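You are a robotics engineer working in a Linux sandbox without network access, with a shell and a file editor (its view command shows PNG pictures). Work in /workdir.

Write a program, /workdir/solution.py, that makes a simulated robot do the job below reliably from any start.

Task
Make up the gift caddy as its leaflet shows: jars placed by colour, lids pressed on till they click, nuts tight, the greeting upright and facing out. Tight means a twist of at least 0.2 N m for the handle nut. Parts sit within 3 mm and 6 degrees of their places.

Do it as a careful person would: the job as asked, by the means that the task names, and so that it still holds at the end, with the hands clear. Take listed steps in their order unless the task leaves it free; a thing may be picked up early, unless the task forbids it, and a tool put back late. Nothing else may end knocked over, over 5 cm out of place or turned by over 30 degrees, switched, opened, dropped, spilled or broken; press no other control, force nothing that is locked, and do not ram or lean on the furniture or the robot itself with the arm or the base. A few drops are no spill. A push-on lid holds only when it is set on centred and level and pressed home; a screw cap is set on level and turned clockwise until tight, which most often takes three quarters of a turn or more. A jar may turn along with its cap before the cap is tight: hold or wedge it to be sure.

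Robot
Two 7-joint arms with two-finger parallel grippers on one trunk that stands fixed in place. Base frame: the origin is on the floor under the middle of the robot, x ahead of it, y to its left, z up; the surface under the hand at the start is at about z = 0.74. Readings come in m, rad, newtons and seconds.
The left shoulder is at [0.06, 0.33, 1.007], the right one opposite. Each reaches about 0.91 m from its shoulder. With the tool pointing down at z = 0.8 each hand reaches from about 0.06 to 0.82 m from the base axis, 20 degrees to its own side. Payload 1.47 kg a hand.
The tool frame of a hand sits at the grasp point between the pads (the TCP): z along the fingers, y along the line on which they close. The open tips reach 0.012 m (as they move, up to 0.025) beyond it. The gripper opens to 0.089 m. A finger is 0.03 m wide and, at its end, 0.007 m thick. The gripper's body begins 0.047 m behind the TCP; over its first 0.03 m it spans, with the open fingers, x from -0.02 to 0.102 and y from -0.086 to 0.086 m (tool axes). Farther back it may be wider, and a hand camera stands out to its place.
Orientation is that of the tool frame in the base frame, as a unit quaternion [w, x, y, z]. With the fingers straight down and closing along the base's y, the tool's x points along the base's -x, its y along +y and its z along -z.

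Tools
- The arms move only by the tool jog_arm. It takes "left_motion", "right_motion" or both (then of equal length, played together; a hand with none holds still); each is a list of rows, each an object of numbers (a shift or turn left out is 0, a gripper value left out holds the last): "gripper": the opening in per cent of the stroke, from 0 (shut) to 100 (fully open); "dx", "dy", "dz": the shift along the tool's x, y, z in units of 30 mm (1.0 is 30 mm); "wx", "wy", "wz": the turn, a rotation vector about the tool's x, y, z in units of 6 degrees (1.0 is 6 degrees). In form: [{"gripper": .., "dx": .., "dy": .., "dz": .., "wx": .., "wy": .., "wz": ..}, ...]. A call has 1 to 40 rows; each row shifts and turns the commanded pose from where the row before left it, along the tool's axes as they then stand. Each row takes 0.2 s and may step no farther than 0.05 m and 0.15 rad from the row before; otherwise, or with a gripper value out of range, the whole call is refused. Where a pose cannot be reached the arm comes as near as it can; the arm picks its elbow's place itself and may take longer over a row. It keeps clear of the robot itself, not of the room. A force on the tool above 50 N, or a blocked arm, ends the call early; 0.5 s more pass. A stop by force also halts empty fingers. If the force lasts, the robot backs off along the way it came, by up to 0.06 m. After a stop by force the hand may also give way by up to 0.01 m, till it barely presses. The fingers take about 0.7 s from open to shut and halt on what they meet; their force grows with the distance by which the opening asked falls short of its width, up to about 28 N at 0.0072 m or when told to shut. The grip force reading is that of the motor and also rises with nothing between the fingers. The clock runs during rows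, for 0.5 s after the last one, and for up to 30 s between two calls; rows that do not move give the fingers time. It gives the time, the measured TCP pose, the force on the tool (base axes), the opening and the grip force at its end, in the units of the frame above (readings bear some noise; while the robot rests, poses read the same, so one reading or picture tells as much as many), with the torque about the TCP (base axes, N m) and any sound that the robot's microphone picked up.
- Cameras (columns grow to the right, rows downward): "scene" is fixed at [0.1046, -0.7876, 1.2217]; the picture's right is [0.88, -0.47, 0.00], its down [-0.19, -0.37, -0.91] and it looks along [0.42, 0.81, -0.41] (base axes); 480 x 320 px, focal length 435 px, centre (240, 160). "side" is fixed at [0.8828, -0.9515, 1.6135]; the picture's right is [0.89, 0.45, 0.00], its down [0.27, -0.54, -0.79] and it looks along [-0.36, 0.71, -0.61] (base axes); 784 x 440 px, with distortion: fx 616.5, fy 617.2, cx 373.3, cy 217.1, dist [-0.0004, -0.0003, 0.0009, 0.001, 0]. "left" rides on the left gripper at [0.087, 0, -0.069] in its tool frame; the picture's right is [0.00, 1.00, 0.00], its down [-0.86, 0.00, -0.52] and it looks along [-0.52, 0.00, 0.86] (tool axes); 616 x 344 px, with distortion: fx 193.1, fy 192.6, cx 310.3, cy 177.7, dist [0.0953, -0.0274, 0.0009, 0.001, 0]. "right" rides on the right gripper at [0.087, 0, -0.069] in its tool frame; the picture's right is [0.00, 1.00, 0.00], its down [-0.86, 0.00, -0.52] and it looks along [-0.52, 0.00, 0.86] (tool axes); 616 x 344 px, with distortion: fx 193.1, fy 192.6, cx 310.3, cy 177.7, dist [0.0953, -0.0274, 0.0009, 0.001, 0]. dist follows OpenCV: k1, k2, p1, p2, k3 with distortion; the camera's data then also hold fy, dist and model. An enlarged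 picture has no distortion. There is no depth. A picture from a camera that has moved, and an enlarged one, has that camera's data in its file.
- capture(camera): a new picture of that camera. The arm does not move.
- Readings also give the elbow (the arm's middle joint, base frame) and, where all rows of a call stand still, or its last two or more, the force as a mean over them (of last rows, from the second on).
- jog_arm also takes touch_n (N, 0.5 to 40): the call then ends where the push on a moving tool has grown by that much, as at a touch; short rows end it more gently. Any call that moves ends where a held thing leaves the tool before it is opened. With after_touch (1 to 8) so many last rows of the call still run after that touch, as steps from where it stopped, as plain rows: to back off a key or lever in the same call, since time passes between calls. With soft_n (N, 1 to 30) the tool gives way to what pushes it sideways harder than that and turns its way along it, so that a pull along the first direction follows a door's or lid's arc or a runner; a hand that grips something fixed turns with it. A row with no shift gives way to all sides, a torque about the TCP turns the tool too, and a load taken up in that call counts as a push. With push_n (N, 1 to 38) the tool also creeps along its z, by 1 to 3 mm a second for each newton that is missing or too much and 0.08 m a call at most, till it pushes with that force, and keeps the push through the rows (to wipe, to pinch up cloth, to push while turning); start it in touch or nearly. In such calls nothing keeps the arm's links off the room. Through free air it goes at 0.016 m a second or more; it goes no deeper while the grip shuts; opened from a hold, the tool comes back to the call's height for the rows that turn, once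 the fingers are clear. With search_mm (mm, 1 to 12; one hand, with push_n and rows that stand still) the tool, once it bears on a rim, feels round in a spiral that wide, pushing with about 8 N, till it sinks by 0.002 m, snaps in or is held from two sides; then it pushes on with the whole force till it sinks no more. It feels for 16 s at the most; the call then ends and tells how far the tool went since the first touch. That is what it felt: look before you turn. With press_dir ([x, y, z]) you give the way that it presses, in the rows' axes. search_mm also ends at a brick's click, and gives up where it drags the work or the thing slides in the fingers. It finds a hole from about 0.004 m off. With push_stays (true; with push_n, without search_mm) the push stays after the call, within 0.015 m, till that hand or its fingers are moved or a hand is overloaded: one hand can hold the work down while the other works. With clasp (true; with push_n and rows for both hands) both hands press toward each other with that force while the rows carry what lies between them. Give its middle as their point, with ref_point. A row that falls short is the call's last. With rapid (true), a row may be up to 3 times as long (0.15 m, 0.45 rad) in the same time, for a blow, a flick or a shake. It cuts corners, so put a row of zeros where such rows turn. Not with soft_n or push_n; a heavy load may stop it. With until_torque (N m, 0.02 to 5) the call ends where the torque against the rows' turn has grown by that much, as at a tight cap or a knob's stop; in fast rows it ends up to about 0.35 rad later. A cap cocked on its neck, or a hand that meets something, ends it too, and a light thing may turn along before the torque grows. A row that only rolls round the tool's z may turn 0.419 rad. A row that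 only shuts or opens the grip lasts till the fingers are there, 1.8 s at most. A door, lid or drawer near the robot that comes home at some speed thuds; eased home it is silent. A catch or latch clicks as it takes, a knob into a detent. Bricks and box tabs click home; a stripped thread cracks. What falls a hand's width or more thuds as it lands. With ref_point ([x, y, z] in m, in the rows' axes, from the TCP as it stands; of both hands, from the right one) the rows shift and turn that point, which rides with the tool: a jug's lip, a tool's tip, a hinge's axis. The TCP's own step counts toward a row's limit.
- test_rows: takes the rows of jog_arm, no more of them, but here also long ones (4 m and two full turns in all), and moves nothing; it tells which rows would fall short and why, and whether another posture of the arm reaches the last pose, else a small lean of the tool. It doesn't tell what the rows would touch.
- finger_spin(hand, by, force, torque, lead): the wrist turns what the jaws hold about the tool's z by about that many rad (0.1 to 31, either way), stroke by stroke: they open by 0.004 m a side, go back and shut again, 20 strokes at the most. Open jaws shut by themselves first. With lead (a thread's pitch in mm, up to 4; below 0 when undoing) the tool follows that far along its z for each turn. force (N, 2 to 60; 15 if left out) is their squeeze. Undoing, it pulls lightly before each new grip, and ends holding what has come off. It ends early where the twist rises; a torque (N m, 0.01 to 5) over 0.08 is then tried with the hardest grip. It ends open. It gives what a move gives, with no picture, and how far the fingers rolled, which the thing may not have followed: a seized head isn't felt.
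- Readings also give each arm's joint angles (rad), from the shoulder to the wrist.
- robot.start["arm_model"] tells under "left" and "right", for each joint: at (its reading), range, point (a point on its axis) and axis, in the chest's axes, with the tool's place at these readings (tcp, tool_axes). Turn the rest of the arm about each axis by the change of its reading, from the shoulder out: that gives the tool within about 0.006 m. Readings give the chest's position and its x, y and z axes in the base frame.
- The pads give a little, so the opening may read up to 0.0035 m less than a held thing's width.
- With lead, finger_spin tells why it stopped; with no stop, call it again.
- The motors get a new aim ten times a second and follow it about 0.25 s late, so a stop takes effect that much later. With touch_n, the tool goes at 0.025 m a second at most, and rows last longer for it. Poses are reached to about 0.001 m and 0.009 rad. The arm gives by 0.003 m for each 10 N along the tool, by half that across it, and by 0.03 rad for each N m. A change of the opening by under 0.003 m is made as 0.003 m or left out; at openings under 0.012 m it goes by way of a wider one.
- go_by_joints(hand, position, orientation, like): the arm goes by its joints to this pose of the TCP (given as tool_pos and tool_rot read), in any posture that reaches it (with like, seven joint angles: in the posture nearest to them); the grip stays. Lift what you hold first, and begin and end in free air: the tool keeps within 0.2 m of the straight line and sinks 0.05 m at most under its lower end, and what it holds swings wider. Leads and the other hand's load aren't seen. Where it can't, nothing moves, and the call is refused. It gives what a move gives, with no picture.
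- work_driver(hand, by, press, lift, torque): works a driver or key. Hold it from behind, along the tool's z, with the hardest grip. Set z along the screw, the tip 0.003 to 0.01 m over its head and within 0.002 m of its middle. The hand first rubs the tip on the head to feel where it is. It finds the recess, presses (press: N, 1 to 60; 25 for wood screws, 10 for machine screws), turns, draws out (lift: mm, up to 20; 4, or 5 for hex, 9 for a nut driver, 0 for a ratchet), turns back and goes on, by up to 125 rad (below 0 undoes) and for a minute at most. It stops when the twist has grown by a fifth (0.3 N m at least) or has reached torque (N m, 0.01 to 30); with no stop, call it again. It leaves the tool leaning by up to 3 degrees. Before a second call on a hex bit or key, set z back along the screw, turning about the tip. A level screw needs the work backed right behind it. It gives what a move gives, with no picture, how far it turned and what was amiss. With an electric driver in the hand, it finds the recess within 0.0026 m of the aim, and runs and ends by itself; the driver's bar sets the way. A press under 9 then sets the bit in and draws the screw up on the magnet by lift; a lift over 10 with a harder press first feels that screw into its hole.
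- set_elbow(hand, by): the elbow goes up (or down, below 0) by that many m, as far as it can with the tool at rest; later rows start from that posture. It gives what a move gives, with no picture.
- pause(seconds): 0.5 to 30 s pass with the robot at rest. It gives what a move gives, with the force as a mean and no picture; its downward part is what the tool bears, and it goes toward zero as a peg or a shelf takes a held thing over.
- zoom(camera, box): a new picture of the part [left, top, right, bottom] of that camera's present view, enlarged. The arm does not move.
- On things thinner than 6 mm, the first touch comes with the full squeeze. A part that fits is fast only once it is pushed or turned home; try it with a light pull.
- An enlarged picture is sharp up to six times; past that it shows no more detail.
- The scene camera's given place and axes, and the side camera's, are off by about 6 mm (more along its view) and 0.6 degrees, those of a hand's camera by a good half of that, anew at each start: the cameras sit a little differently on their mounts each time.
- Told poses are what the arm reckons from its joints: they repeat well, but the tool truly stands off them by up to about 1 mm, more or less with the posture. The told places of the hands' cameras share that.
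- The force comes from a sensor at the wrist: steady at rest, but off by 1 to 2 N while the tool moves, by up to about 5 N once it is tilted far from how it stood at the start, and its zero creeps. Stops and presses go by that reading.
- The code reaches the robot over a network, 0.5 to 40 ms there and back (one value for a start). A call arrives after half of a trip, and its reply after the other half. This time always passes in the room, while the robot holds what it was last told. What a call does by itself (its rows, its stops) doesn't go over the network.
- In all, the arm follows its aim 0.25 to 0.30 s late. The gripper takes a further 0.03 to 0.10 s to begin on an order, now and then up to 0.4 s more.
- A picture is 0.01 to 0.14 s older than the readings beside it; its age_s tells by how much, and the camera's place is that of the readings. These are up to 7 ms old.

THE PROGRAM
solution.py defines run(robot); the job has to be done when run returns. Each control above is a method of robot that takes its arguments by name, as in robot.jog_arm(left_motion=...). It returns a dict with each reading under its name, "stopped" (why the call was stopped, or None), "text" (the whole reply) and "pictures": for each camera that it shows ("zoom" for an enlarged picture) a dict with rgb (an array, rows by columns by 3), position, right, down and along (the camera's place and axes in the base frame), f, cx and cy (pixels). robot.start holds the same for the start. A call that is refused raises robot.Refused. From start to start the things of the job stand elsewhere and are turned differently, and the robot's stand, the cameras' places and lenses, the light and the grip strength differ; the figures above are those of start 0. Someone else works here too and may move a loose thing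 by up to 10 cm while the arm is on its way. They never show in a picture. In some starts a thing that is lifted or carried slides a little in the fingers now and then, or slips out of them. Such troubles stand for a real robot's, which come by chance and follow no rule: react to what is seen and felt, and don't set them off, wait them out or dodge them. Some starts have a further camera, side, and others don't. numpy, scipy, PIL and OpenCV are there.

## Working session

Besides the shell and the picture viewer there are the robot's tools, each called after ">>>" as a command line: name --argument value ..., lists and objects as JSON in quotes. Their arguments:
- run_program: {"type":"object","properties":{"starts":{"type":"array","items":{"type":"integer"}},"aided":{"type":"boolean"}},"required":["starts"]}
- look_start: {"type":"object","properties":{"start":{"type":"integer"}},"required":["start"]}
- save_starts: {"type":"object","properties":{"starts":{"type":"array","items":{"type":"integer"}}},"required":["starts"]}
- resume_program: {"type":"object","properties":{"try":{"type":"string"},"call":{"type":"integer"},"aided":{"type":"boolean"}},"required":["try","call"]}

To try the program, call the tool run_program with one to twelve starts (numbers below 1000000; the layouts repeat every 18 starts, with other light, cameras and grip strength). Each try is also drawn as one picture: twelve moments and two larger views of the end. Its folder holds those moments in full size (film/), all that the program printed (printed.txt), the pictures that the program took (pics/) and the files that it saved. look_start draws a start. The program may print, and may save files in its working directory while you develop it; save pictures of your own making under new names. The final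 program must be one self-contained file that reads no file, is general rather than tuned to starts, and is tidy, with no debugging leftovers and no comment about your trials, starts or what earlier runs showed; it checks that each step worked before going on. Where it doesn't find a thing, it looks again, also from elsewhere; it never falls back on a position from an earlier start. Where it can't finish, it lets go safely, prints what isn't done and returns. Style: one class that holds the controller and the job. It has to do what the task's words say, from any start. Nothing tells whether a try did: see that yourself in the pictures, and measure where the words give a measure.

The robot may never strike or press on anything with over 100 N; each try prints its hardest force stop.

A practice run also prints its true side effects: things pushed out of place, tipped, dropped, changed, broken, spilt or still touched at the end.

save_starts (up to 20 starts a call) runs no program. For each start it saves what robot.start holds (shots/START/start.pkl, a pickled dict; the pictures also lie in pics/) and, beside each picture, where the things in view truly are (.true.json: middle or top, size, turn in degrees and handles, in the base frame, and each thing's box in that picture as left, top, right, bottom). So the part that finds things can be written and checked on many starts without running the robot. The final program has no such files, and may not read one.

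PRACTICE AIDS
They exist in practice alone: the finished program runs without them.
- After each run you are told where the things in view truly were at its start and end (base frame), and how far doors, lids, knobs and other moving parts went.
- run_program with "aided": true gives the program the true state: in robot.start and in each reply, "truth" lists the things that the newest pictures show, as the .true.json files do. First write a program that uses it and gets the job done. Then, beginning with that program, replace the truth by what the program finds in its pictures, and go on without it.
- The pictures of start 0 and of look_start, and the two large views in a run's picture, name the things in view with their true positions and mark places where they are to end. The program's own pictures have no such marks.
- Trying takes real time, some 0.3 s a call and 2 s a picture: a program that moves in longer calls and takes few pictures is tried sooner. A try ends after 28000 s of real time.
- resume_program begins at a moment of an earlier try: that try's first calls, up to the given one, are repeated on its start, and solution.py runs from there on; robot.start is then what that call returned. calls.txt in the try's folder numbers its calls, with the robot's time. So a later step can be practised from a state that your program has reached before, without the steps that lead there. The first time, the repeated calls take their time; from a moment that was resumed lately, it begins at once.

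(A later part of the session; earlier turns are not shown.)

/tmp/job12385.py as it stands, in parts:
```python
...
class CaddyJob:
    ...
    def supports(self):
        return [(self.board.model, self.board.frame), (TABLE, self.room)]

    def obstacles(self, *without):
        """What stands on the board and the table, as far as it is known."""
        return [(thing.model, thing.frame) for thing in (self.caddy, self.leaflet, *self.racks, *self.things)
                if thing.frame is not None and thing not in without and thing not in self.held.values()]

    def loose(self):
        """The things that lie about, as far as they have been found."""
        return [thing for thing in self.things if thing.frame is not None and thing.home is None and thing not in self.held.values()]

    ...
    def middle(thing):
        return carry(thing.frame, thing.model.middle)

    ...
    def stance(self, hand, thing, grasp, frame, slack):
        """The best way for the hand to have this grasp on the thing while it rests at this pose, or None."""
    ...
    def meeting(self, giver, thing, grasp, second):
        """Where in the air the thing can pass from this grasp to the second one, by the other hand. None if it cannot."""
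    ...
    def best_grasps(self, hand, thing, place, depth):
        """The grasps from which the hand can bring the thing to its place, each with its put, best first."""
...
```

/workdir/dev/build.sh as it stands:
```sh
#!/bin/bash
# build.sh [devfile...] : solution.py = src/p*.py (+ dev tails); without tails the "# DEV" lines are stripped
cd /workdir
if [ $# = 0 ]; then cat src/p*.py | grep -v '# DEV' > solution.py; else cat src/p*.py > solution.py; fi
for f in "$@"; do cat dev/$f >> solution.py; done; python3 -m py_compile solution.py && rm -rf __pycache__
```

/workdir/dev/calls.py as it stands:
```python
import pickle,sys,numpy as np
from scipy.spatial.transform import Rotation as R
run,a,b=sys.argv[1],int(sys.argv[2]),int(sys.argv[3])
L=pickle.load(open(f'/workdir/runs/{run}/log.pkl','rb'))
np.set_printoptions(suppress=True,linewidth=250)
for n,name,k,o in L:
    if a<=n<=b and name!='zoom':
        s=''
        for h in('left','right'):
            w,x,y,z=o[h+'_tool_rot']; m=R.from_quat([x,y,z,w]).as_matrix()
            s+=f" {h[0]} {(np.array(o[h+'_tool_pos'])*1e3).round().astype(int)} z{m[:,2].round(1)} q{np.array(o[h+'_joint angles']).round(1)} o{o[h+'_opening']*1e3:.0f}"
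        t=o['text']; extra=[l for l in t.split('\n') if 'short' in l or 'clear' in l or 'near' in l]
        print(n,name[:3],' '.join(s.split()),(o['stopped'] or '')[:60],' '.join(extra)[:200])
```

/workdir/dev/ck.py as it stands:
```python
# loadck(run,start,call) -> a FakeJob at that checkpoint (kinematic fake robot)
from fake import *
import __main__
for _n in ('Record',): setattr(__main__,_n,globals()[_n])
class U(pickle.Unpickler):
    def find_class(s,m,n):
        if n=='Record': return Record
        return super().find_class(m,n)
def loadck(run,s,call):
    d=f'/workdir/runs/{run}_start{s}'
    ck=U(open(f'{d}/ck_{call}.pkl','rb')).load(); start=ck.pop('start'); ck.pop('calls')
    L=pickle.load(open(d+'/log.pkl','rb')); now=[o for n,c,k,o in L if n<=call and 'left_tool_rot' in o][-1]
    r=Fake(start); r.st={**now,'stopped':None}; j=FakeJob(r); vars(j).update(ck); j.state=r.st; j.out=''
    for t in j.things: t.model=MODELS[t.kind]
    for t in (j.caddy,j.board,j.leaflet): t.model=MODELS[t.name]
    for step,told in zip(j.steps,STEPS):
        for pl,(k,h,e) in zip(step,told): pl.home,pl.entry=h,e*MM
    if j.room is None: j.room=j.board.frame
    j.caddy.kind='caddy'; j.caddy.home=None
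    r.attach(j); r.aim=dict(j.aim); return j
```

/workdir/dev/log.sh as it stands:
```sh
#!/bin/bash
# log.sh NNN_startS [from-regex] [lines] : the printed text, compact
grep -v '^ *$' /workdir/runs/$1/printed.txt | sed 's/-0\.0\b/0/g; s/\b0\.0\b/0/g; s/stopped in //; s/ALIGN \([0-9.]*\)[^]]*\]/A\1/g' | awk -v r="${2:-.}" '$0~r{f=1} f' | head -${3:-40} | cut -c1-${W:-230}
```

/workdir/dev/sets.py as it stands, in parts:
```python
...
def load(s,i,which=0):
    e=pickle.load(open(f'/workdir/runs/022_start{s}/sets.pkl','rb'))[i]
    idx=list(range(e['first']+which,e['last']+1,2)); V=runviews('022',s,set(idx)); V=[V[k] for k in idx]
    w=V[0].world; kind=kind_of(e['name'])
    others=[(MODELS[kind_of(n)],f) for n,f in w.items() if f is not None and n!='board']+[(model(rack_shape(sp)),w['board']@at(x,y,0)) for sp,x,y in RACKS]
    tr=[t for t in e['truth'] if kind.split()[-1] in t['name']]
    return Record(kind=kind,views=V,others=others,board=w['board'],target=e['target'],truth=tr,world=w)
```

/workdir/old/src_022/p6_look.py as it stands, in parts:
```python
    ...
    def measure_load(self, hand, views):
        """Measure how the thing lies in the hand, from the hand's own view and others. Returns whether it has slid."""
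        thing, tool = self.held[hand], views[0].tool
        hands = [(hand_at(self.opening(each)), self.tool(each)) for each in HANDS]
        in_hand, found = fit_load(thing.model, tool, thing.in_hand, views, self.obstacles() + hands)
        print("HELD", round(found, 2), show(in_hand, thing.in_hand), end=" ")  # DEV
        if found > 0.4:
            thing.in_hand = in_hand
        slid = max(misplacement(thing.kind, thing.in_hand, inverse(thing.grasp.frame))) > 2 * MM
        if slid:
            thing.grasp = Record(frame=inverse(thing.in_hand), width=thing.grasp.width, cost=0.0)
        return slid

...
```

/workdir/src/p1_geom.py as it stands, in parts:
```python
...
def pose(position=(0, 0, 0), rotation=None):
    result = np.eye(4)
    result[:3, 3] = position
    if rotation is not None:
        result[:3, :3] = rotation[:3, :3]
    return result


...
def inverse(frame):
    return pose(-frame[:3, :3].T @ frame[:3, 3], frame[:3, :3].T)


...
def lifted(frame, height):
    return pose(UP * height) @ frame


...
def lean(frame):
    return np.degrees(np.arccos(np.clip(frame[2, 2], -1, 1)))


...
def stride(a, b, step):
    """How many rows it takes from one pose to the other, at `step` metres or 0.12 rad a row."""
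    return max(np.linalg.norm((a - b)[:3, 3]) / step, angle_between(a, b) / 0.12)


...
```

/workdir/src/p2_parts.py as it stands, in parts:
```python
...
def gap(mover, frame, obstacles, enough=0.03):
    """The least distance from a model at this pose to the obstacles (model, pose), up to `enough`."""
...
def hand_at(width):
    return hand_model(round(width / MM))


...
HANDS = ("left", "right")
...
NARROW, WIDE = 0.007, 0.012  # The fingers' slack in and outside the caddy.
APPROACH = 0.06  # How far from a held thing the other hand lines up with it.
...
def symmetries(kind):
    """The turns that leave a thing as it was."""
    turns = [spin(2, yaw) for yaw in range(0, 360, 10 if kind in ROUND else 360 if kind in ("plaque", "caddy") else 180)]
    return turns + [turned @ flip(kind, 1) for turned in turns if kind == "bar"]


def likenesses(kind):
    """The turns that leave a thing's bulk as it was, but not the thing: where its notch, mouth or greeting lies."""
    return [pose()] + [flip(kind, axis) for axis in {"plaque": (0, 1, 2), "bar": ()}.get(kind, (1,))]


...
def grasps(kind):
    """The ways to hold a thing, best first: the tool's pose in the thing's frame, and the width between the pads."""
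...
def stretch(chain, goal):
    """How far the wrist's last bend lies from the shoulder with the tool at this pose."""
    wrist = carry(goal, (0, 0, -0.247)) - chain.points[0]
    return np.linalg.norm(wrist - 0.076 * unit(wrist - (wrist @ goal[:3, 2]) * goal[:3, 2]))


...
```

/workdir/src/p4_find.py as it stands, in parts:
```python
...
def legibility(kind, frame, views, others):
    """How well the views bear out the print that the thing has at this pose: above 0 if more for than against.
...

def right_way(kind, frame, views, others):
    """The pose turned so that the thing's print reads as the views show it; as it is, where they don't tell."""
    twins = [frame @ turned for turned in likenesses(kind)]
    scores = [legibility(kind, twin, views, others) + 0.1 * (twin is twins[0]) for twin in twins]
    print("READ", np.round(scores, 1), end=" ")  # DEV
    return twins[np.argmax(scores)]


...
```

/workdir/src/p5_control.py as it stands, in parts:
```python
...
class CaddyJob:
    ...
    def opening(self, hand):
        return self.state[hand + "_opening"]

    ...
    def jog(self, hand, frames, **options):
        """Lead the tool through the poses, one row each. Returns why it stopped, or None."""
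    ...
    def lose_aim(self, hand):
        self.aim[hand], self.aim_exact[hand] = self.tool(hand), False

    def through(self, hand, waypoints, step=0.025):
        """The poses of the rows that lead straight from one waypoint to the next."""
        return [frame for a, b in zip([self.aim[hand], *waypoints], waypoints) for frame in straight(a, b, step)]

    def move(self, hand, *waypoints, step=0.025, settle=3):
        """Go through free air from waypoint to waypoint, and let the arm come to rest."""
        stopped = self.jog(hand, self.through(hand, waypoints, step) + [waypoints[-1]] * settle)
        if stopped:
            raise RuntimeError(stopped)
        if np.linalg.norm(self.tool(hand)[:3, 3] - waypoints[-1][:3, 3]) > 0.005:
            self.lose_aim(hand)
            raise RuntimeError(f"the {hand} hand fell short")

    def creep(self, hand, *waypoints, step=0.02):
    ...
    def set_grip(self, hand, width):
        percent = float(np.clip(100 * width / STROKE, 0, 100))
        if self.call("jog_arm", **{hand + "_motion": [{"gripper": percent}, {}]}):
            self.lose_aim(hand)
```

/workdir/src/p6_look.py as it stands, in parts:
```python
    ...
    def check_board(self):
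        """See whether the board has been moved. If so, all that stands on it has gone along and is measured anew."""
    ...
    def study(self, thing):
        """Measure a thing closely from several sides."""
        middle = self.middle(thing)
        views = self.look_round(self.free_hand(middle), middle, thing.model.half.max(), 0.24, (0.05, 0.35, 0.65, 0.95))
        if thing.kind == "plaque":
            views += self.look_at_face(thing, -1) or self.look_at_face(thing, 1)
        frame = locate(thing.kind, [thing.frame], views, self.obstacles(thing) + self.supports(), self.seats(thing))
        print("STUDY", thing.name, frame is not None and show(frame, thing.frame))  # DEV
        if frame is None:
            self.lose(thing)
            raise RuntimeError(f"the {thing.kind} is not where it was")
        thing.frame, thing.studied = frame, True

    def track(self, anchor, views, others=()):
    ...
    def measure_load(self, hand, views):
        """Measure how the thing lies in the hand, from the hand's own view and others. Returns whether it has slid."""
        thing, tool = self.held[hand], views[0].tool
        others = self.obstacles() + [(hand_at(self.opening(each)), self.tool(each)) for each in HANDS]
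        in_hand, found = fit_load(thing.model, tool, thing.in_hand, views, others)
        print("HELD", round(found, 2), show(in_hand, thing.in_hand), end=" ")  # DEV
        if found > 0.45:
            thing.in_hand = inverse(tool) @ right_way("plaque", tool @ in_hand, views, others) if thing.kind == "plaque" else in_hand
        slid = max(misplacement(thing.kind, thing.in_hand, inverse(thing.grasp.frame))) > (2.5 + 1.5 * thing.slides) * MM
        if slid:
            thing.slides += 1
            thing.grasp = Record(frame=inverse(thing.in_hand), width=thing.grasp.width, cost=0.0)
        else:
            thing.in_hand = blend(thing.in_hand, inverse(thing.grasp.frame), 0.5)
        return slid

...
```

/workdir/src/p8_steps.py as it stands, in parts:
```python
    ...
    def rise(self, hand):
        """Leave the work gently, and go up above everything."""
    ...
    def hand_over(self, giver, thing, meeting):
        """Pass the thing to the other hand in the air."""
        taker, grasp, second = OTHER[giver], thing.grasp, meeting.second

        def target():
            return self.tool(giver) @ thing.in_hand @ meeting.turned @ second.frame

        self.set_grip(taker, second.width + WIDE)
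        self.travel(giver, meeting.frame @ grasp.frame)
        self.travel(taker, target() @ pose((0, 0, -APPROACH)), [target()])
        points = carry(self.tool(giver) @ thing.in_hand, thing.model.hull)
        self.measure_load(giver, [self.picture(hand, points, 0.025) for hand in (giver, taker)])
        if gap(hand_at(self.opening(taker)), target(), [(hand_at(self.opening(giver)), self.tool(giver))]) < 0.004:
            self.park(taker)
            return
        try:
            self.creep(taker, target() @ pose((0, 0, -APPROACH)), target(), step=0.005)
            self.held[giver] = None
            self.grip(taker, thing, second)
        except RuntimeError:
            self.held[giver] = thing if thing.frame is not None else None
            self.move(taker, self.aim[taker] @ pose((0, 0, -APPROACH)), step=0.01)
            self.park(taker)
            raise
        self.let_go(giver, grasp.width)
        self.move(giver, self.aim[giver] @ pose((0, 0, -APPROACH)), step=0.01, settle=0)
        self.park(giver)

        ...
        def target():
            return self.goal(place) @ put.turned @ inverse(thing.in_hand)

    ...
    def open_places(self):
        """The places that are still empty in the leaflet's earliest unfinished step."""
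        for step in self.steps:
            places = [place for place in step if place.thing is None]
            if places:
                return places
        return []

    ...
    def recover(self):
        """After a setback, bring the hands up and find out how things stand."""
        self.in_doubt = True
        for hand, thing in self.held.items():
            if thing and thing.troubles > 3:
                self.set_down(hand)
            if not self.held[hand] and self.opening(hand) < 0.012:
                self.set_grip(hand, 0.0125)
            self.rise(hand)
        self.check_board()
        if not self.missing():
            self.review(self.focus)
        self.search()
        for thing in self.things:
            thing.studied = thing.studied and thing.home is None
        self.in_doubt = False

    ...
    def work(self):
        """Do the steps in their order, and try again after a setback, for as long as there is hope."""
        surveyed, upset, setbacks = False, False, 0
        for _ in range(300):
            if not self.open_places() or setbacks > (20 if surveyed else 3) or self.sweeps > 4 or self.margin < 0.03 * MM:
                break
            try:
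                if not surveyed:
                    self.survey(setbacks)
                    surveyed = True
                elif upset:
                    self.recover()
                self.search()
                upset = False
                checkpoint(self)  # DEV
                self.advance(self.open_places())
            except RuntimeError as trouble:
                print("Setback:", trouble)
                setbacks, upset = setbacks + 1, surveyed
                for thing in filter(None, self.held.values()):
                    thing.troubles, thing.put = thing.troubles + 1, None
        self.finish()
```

```bash
cd /workdir; cat > dev/t2.py <<'E'
from ck import *
import builtins
for s,c,kind in ((41,939,'plaque'),(35,1137,'plaque'),(37,338,'lid')):
    j=loadck('036',s,c); j.margin=.002
    t=[t for t in j.loose() if t.kind==kind]
    t=j.chosen.get(kind) if getattr(j,'chosen',None) else t[0]
    builtins.print(s,t.name,(j.middle(t)*1e3).round(1),t.frame[:3,:3].round(2).tolist(), 'gap sup',gap(t.model,t.frame,j.supports()),'obst',gap(t.model,t.frame,j.obstacles(t)))
    for g in grasps(kind):
        for turned in symmetries(kind)[::6]:
            tool=t.frame@turned@g.frame
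            if tool[2,2]<-.5:
                f=hand_at(max(g.width+NARROW,.0125))
                if g.cost<3: builtins.print('  ',round(g.cost,1),round(g.width*1e3),round(tool[2,2],2),'sup',round(gap(f,tool,j.supports(),.01)*1e3,1),'obst',round(gap(f,tool,j.obstacles(t),.01)*1e3,1),[round(stretch(j.chains[h],tool),3) for h in HANDS],[bool(j.stance(h,t,g,t.frame,NARROW)) for h in HANDS])
E
python3 dev/t2.py 2>&1 | cut -c1-200 | awk '/^[0-9]/{n=0} n++<16'
```

```text
41 plaque 18 [355.4 -80.8 754.6] [[-0.01, -0.16, -0.99], [0.02, -0.99, 0.16], [-1.0, -0.02, 0.01]] gap sup -0.00012317719419183745 obst 0.000301523809158738
   0.3 44 -1.0 sup -3.9 obst -3.4 [np.float64(0.435), np.float64(0.309)] [False, False]
   0.3 44 -1.0 sup -3.9 obst -3.4 [np.float64(0.435), np.float64(0.309)] [False, False]
   0.6 44 -1.0 sup -3.7 obst -3.6 [np.float64(0.424), np.float64(0.321)] [False, False]
   0.6 44 -1.0 sup -4.2 obst -3.2 [np.float64(0.445), np.float64(0.298)] [False, False]
   0.6 44 -1.0 sup -4.2 obst -3.2 [np.float64(0.445), np.float64(0.298)] [False, False]
   0.6 44 -1.0 sup -3.7 obst -3.6 [np.float64(0.424), np.float64(0.321)] [False, False]
   0.8 44 -1.0 sup -3.5 obst -3.8 [np.float64(0.413), np.float64(0.333)] [False, False]
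   0.8 44 -1.0 sup -4.4 obst -2.9 [np.float64(0.457), np.float64(0.286)] [False, False]
   0.8 44 -1.0 sup -4.4 obst -2.9 [np.float64(0.457), np.float64(0.286)] [False, False]
   0.8 44 -1.0 sup -3.5 obst -3.8 [np.float64(0.413), np.float64(0.333)] [False, False]
   1.3 44 -1.0 sup 2.1 obst -3.0 [np.float64(0.435), np.float64(0.309)] [False, False]
   1.3 44 -1.0 sup 2.1 obst -3.0 [np.float64(0.435), np.float64(0.309)] [False, False]
   1.6 44 -1.0 sup 2.3 obst -2.8 [np.float64(0.424), np.float64(0.321)] [False, False]
   1.6 44 -1.0 sup 1.8 obst -2.7 [np.float64(0.446), np.float64(0.298)] [False, False]
   1.6 44 -1.0 sup 1.8 obst -2.7 [np.float64(0.446), np.float64(0.298)] [False, False]
35 plaque 18 [630.5 -24.6 753. ] [[0.02, 0.57, 0.82], [-0.01, 0.82, -0.57], [-1.0, 0.0, 0.02]] gap sup -0.0013908608602021272 obst 0.0001623573441859108
   0.3 44 -1.0 sup -5.6 obst 0.3 [np.float64(0.591), np.float64(0.569)] [False, False]
   0.3 44 -1.0 sup -5.6 obst 0.3 [np.float64(0.591), np.float64(0.569)] [False, False]
   0.6 44 -1.0 sup -5.6 obst -2.0 [np.float64(0.591), np.float64(0.555)] [False, False]
   0.6 44 -1.0 sup -5.5 obst 1.8 [np.float64(0.592), np.float64(0.582)] [False, False]
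   0.6 44 -1.0 sup -5.5 obst 1.8 [np.float64(0.592), np.float64(0.582)] [False, False]
   0.6 44 -1.0 sup -5.6 obst -2.0 [np.float64(0.591), np.float64(0.555)] [False, False]
   0.8 44 -1.0 sup -5.6 obst -2.4 [np.float64(0.59), np.float64(0.541)] [False, False]
   0.8 44 -1.0 sup -5.5 obst -2.5 [np.float64(0.593), np.float64(0.597)] [False, False]
   0.8 44 -1.0 sup -5.5 obst -2.5 [np.float64(0.593), np.float64(0.597)] [False, False]
   0.8 44 -1.0 sup -5.6 obst -2.4 [np.float64(0.59), np.float64(0.541)] [False, False]
   1.3 44 -1.0 sup 0.4 obst 0.3 [np.float64(0.591), np.float64(0.569)] [False, False]
   1.3 44 -1.0 sup 0.4 obst 0.3 [np.float64(0.591), np.float64(0.569)] [False, False]
   1.6 44 -1.0 sup 0.4 obst -2.1 [np.float64(0.591), np.float64(0.556)] [False, False]
   1.6 44 -1.0 sup 0.5 obst 1.8 [np.float64(0.592), np.float64(0.582)] [False, False]
   1.6 44 -1.0 sup 0.5 obst 1.8 [np.float64(0.592), np.float64(0.582)] [False, False]
37 lid 11 [523.6 710.2 748.1] [[-0.0, -1.0, -0.02], [-1.0, 0.0, 0.02], [-0.02, 0.02, -1.0]] gap sup 0.00043391934962859133 obst 0.03
   0 54 -1.0 sup 4.5 obst 10.0 [np.float64(0.524), np.float64(1.06)] [True, False]
   0 54 -1.0 sup 4.9 obst 10.0 [np.float64(0.524), np.float64(1.06)] [True, False]
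   0 54 -1.0 sup 4.4 obst 10.0 [np.float64(0.524), np.float64(1.06)] [True, False]
   0 54 -1.0 sup 4.5 obst 10.0 [np.float64(0.524), np.float64(1.06)] [True, False]
   0 54 -1.0 sup 4.9 obst 10.0 [np.float64(0.524), np.float64(1.06)] [True, False]
   0 54 -1.0 sup 4.4 obst 10.0 [np.float64(0.524), np.float64(1.06)] [True, False]
   0.3 54 -1.0 sup 6.5 obst 10.0 [np.float64(0.524), np.float64(1.06)] [True, False]
   0.3 54 -1.0 sup 6.9 obst 10.0 [np.float64(0.524), np.float64(1.06)] [True, False]
   0.3 54 -1.0 sup 6.4 obst 10.0 [np.float64(0.524), np.float64(1.06)] [True, False]
   0.3 54 -1.0 sup 6.5 obst 10.0 [np.float64(0.524), np.float64(1.06)] [True, False]
   0.3 54 -1.0 sup 6.9 obst 10.0 [np.float64(0.524), np.float64(1.06)] [True, False]
   0.3 54 -1.0 sup 6.4 obst 10.0 [np.float64(0.524), np.float64(1.06)] [True, False]
   0.8 54 -0.98 sup 3.5 obst 10.0 [np.float64(0.562), np.float64(1.08)] [True, False]
   0.8 54 -0.98 sup 3.8 obst 10.0 [np.float64(0.519), np.float64(1.034)] [True, False]
   0.8 54 -0.98 sup 3.5 obst 10.0 [np.float64(0.482), np.float64(1.015)] [True, False]
```

```bash
cd /workdir; W=200 dev/log.sh 036_start41 'CK 661' 6; python3 dev/calls.py 036_start41 662 668 | cut -c1-330; for x in "48 604" "48 653" "44 587" "44 293" "38 173" "38 288" "35 684" "42 138" "45 287"; do set -- $x; echo "-- $x"; W=170 dev/log.sh 036_start$1 "CK $2 PLAN" 12 | awk '{print} /Setback/{exit}' | tail -5; done
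```

```text
CK 661 DONE nut 16 [0.6 0.3] [-0.6 0 0.3 0 0 0.5]
CK 661 PLAN 1387.3 nut 17 right 170 0.8
Setback: the right hand fell short
[173] [174] MOVED [0.78 0.62 0.59 0.51 0.54 0.52 0.5  0.48]
BOARD 0.78 0.78 [-1.1 -0.4 0 0 0 -0.1]
[175] [176] [177] [178] [179] [180] CONFIRM nut 17 0.89 [-0.2 0.2 0 0 0 0]
662 jog l [ 301 420 1000] z[ 0. -0.3 -0.9] q[-0.6 -0.6 -0. 2.5 0.3 1.5 1. ] o89 r [453 105 938] z[ 0. -0. -1.] q[ 0.9 0.4 -0.1 1.6 0. 1.2 0.2] o34  
663 jog l [ 301 420 1000] z[ 0. -0.3 -0.9] q[-0.6 -0.6 -0. 2.5 0.3 1.5 1. ] o89 r [453 105 938] z[ 0. -0. -1.] q[ 0.9 0.4 -0.1 1.6 0. 1.2 0.2] o39  
664 jog l [ 301 420 1000] z[ 0. -0.3 -0.9] q[-0.6 -0.6 -0. 2.5 0.3 1.5 1. ] o89 r [ 330 -355 942] z[-0.2 0. -1. ] q[ 0.4 -0.6 -0.5 2.6 -0.2 1.3 0.3] o39  
665 jog l [ 301 420 1000] z[ 0. -0.3 -0.9] q[-0.6 -0.6 -0. 2.5 0.3 1.5 1. ] o89 r [ 330 -355 942] z[-0.2 0. -1. ] q[ 0.4 -0.6 -0.5 2.6 -0.2 1.3 0.3] o39  
666 go_ l [ 301 420 1000] z[ 0. -0.3 -0.9] q[-0.6 -0.6 -0. 2.5 0.3 1.5 1. ] o89 r [ 330 -355 942] z[-0.2 0. -1. ] q[-0.1 -0.5 -0. 2.6 0. 1.3 0.1] o39  
667 jog l [ 301 420 1000] z[ 0. -0.3 -0.9] q[-0.6 -0.6 -0. 2.5 0.3 1.5 1. ] o89 r [ 431 -180 1066] z[ 0.5 0. -0.9] q[ 0.1 -0.7 0.4 2.5 0. 0.8 0.4] o39  
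668 go_ l [ 301 420 1000] z[ 0. -0.3 -0.9] q[-0.6 -0.6 -0. 2.5 0.3 1.5 1. ] o89 r [ 431 -180 1066] z[ 0.5 0. -0.9] q[ 0.5 -0.6 0. 2.5 -0.3 0.8 0.7] o39  
-- 48 604
[175] CONFIRM nut 17 0.7 [0.3 0.2 0 0 0 0]
[176] CONFIRM nut 17 0.71 [0.3 0.2 0 0 0 0]
GRIP left nut 17 27.6 [-0.2 0.2 -0.4 0.1 0 -0.1]
CK 614 LEG 1200.1 left handover
Setback: the nut slipped out
-- 48 653
GRIP right nut 17 27.6 [-0.3 -0.7 0.1 -0.1 0 0]
CK 667 LEG 1312.0 right handover
[191] [192] HELD 0.71 [-1.3 -0.1 2.0 0 1.7 0] GRIP left nut 17 27.6 [-0.1 0.1 -0.5 -0.1 -0.2 -0.1]
CK 682 LEG 1347.0 left place
Setback: the nut slipped out
-- 44 587
[169] CONFIRM nut 16 0.8 [1.5 0.1 0 0 0 0]
[170] CONFIRM nut 16 0.71 [0.4 0 0 0 0 0]
GRIP left nut 16 26.5 [-0.6 -0.4 -0.1 0.2 0.1 0]
CK 595 LEG 1167.1 left handover
Setback: the nut slipped out
-- 44 293
[89] [90] HELD 0.59 [-0.8 0 1.6 -0.1 0.1 0] GRIP right lid 9 54.4 [-1.0 -0.8 -2.1 -0.2 -0.3 0]
CK 322 LEG 660.0 right place
[91] [92] TRACK 0.75 [0.7 -1.1 -0.8 0 0 -0.3] [93] [94] A0.8 HELD 0.83 [2.8 0 0 0.3 -1.0 0] CK 329 LEG 667.3 right place
TRICK drop lid 9
Setback: the lid slipped out
-- 38 173
[47] CONFIRM nut 16 0.75 [-0.6 0 0 0 0 0]
[48] CONFIRM nut 16 0.74 [0.7 -0.7 0 0 0 0]
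GRIP right nut 16 27.2 [0 -0.1 0.2 -0.2 0.2 0.1]
CK 182 LEG 398.4 right rest
Setback: the nut slipped out
-- 38 288
[81] CONFIRM yellow jar 4 0.94 [0 0.6 0 0 0 -0.1]
[82] CONFIRM yellow jar 4 0.98 [-0.1 -0.2 0 0 0 0]
GRIP left yellow jar 4 50.8 [-0.2 -0.2 0.2 0.1 0.1 -0.2]
CK 299 LEG 678.2 left rest
Setback: the yellow jar slipped out
-- 35 684
CK 684 PLAN 1367.6 nut 17 right 35 6.8
[194] CONFIRM nut 17 0.8 [-0.5 0.5 0 0 0 0]
[195] CONFIRM nut 17 0.74 [-0.4 -0.3 0 0 0 0]
GRIP right nut 17 0 [0 0.6 0.2 0 0.2 0.1]
Setback: the fingers missed the nut
-- 42 138
CK 138 PLAN 296.0 nut 17 right 170 1.6
[35] CONFIRM nut 17 0.79 [-0.1 -0.1 0 0 0 0]
[36] CONFIRM nut 17 0.9 [0 -0.3 0 0 0 0]
GRIP right nut 17 0 [0 -0.4 0.2 -0.1 0 0.2]
Setback: the fingers missed the nut
-- 45 287
CK 287 PLAN 579.7 lid 9 left 0 3.4
[87] CONFIRM lid 9 0.89 [0.3 0.3 0 0 0 0]
[88] CONFIRM lid 9 0.86 [0.3 -0.1 0 0 0 0]
GRIP left lid 9 0 [0.3 0.7 0 -0.2 0 0.2]
Setback: the fingers missed the lid
```

```bash
cd /workdir; python3 - <<'E'
def sub(f,a,b):
    s=open(f).read(); assert s.count(a)==1,(f,a,s.count(a)); open(f,'w').write(s.replace(a,b))
sub('src/p4_find.py','''def right_way(kind, frame, views, others):
    """The pose turned so that the thing's print reads as the views show it; as it is, where they don't tell."""
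    twins = [frame @ turned for turned in likenesses(kind)]
    scores = [legibility(kind, twin, views, others) + 0.1 * (twin is twins[0]) for twin in twins]''','''def right_way(kind, frame, views, others, trust=0.1):
    """The pose turned so that the thing's print reads as the views show it; as it is, unless they outweigh the trust in that."""
    twins = [frame @ turned for turned in likenesses(kind)]
    scores = [legibility(kind, twin, views, others) + trust * (twin is twins[0]) for twin in twins]''')
sub('src/p6_look.py','''            thing.in_hand = inverse(tool) @ right_way("plaque", tool @ in_hand, views, others) if thing.kind == "plaque" else in_hand
''','''            thing.in_hand = in_hand
            if thing.kind == "plaque":
                thing.in_hand = inverse(tool) @ right_way("plaque", tool @ in_hand, views, others, trust=1.5)
''')
sub('src/p6_look.py','''        thing.frame, thing.studied = frame, True
''','''        thing.frame, thing.studied = lifted(frame, -min(gap(thing.model, frame, self.supports()), 0)), True
''')
sub('src/p8_steps.py','''        if gap(hand_at(self.opening(taker)), target(), [(hand_at(self.opening(giver)), self.tool(giver))]) < 0.004:
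''','''        if stride(self.aim[taker], target() @ pose((0, 0, -APPROACH)), 0.008) > 4 \\
                or gap(hand_at(self.opening(taker)), target(), [(hand_at(self.opening(giver)), self.tool(giver))]) < 0.004:
''')
sub('src/p5_control.py','''        stopped = self.jog(hand, self.through(hand, waypoints, step) + [waypoints[-1]] * settle)
        if stopped:
            raise RuntimeError(stopped)
        if np.linalg.norm(self.tool(hand)[:3, 3] - waypoints[-1][:3, 3]) > 0.005:
            self.lose_aim(hand)
            raise RuntimeError(f"the {hand} hand fell short")
''','''        for way in (waypoints, waypoints[-1:]):
            stopped = self.jog(hand, self.through(hand, way, step) + [way[-1]] * settle)
            if stopped:
                raise RuntimeError(stopped)
            miss = np.linalg.norm((self.tool(hand) - way[-1])[:3, 3])
            if miss < 0.005:
                return
            self.lose_aim(hand)
            if miss > 0.02:
                break
        raise RuntimeError(f"the {hand} hand fell short")
''')
sub('src/p8_steps.py','''                self.set_grip(hand, 0.0125)
            self.rise(hand)
        self.check_board()
''','''                self.set_grip(hand, 0.0125)
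            with suppress(RuntimeError):
                self.rise(hand)
        self.check_board()
''')
E
cat > dev/t2.py <<'E'
from ck import *
import builtins
j=loadck('036',37,255); j.margin=.002
t=j.chosen['lid']; builtins.print(j.middle(t), j.board.frame[:3,3])
place=j.open_places()[0]
for h in HANDS: builtins.print(h,[(round(180-lean(g.frame)),round(g.cost,1)) for g,p in j.best_grasps(h,t,place,0)])
for g in grasps('lid'):
    st=j.stance('left',t,g,t.frame,NARROW)
    if st: builtins.print(round(180-lean(g.frame)),g.cost,[bool(j.meeting('left',t,g,s)) for s,p in j.best_grasps('right',t,place,0)])
E
python3 dev/t2.py 2>&1 | cut -c1-300 | head -20; python3 dev/calls.py 036_start41 664 665 >/dev/null; python3 - <<'E'
import pickle
L=pickle.load(open('/workdir/runs/036_start41/log.pkl','rb'))
for n,name,k,o in L:
    if n in (664,665): print(o['text'][:300])
E
```

```text
[0.52367556 0.68033343 0.74831568] [0.64398698 0.16986596 0.75199953]
left [(0, 0), (0, 0.3), (10, 0.8), (10, 0.8), (0, 2)]
right []
180 0 []
180 0.3 []
170 0.8333333333333334 []
170 0.8333333333333334 []
160 1.6666666666666667 []
160 1.6666666666666667 []
180 2 []
145 4 []
145 4 []
130 4 []
clock: 1396.3
left_tool_pos: [0.3008, 0.4198, 0.9998]
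left_tool_rot: [0.128, 0.666, 0.726, -0.115]
left_wrist_force: [0.4, 0.2, -0.3]
left_mean force: [0.42, 0.27, -0.29]
left_moment: [-0.05, 0.06, -0.01]
left_opening: 0.0887
left_gripper_force: 0.0
left_joint angles: [-0.595, -0.648, -0.028, 2.517,
clock: 1397.1
left_tool_pos: [0.3009, 0.4198, 0.9998]
left_tool_rot: [0.128, 0.666, 0.726, -0.115]
left_wrist_force: [0.4, 0.2, -0.3]
left_mean force: [0.43, 0.23, -0.3]
left_moment: [-0.05, 0.07, -0.02]
left_opening: 0.0887
left_gripper_force: 0.0
left_joint angles: [-0.595, -0.648, -0.028, 2.517, 
```

```bash
cd /workdir; python3 - <<'E'
def sub(f,a,b):
    s=open(f).read(); assert s.count(a)==1,(f,a,s.count(a)); open(f,'w').write(s.replace(a,b))
sub('src/p8_steps.py','''            except RuntimeError as trouble:
                print("Setback:", trouble)
''','''            except (RuntimeError, ValueError) as trouble:
                print("Setback:", trouble)
                print(" @" + ">".join(f.name for f in traceback.extract_tb(trouble.__traceback__)))  # DEV
''')
E
dev/build.sh; cp solution.py old/final_ctx11.py; timeout 200 python3 dev/fake.py 3 2>&1 | tail -2 | cut -c1-400; dev/build.sh tail.py
```

```text
3  | der r r r13 | jar l l l l l l10 | lid l l l l l l5>rest S4 l | bar r | nut r r>rest S4 l | que S4+1 r S4+1 clock 795 cpu 27
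```

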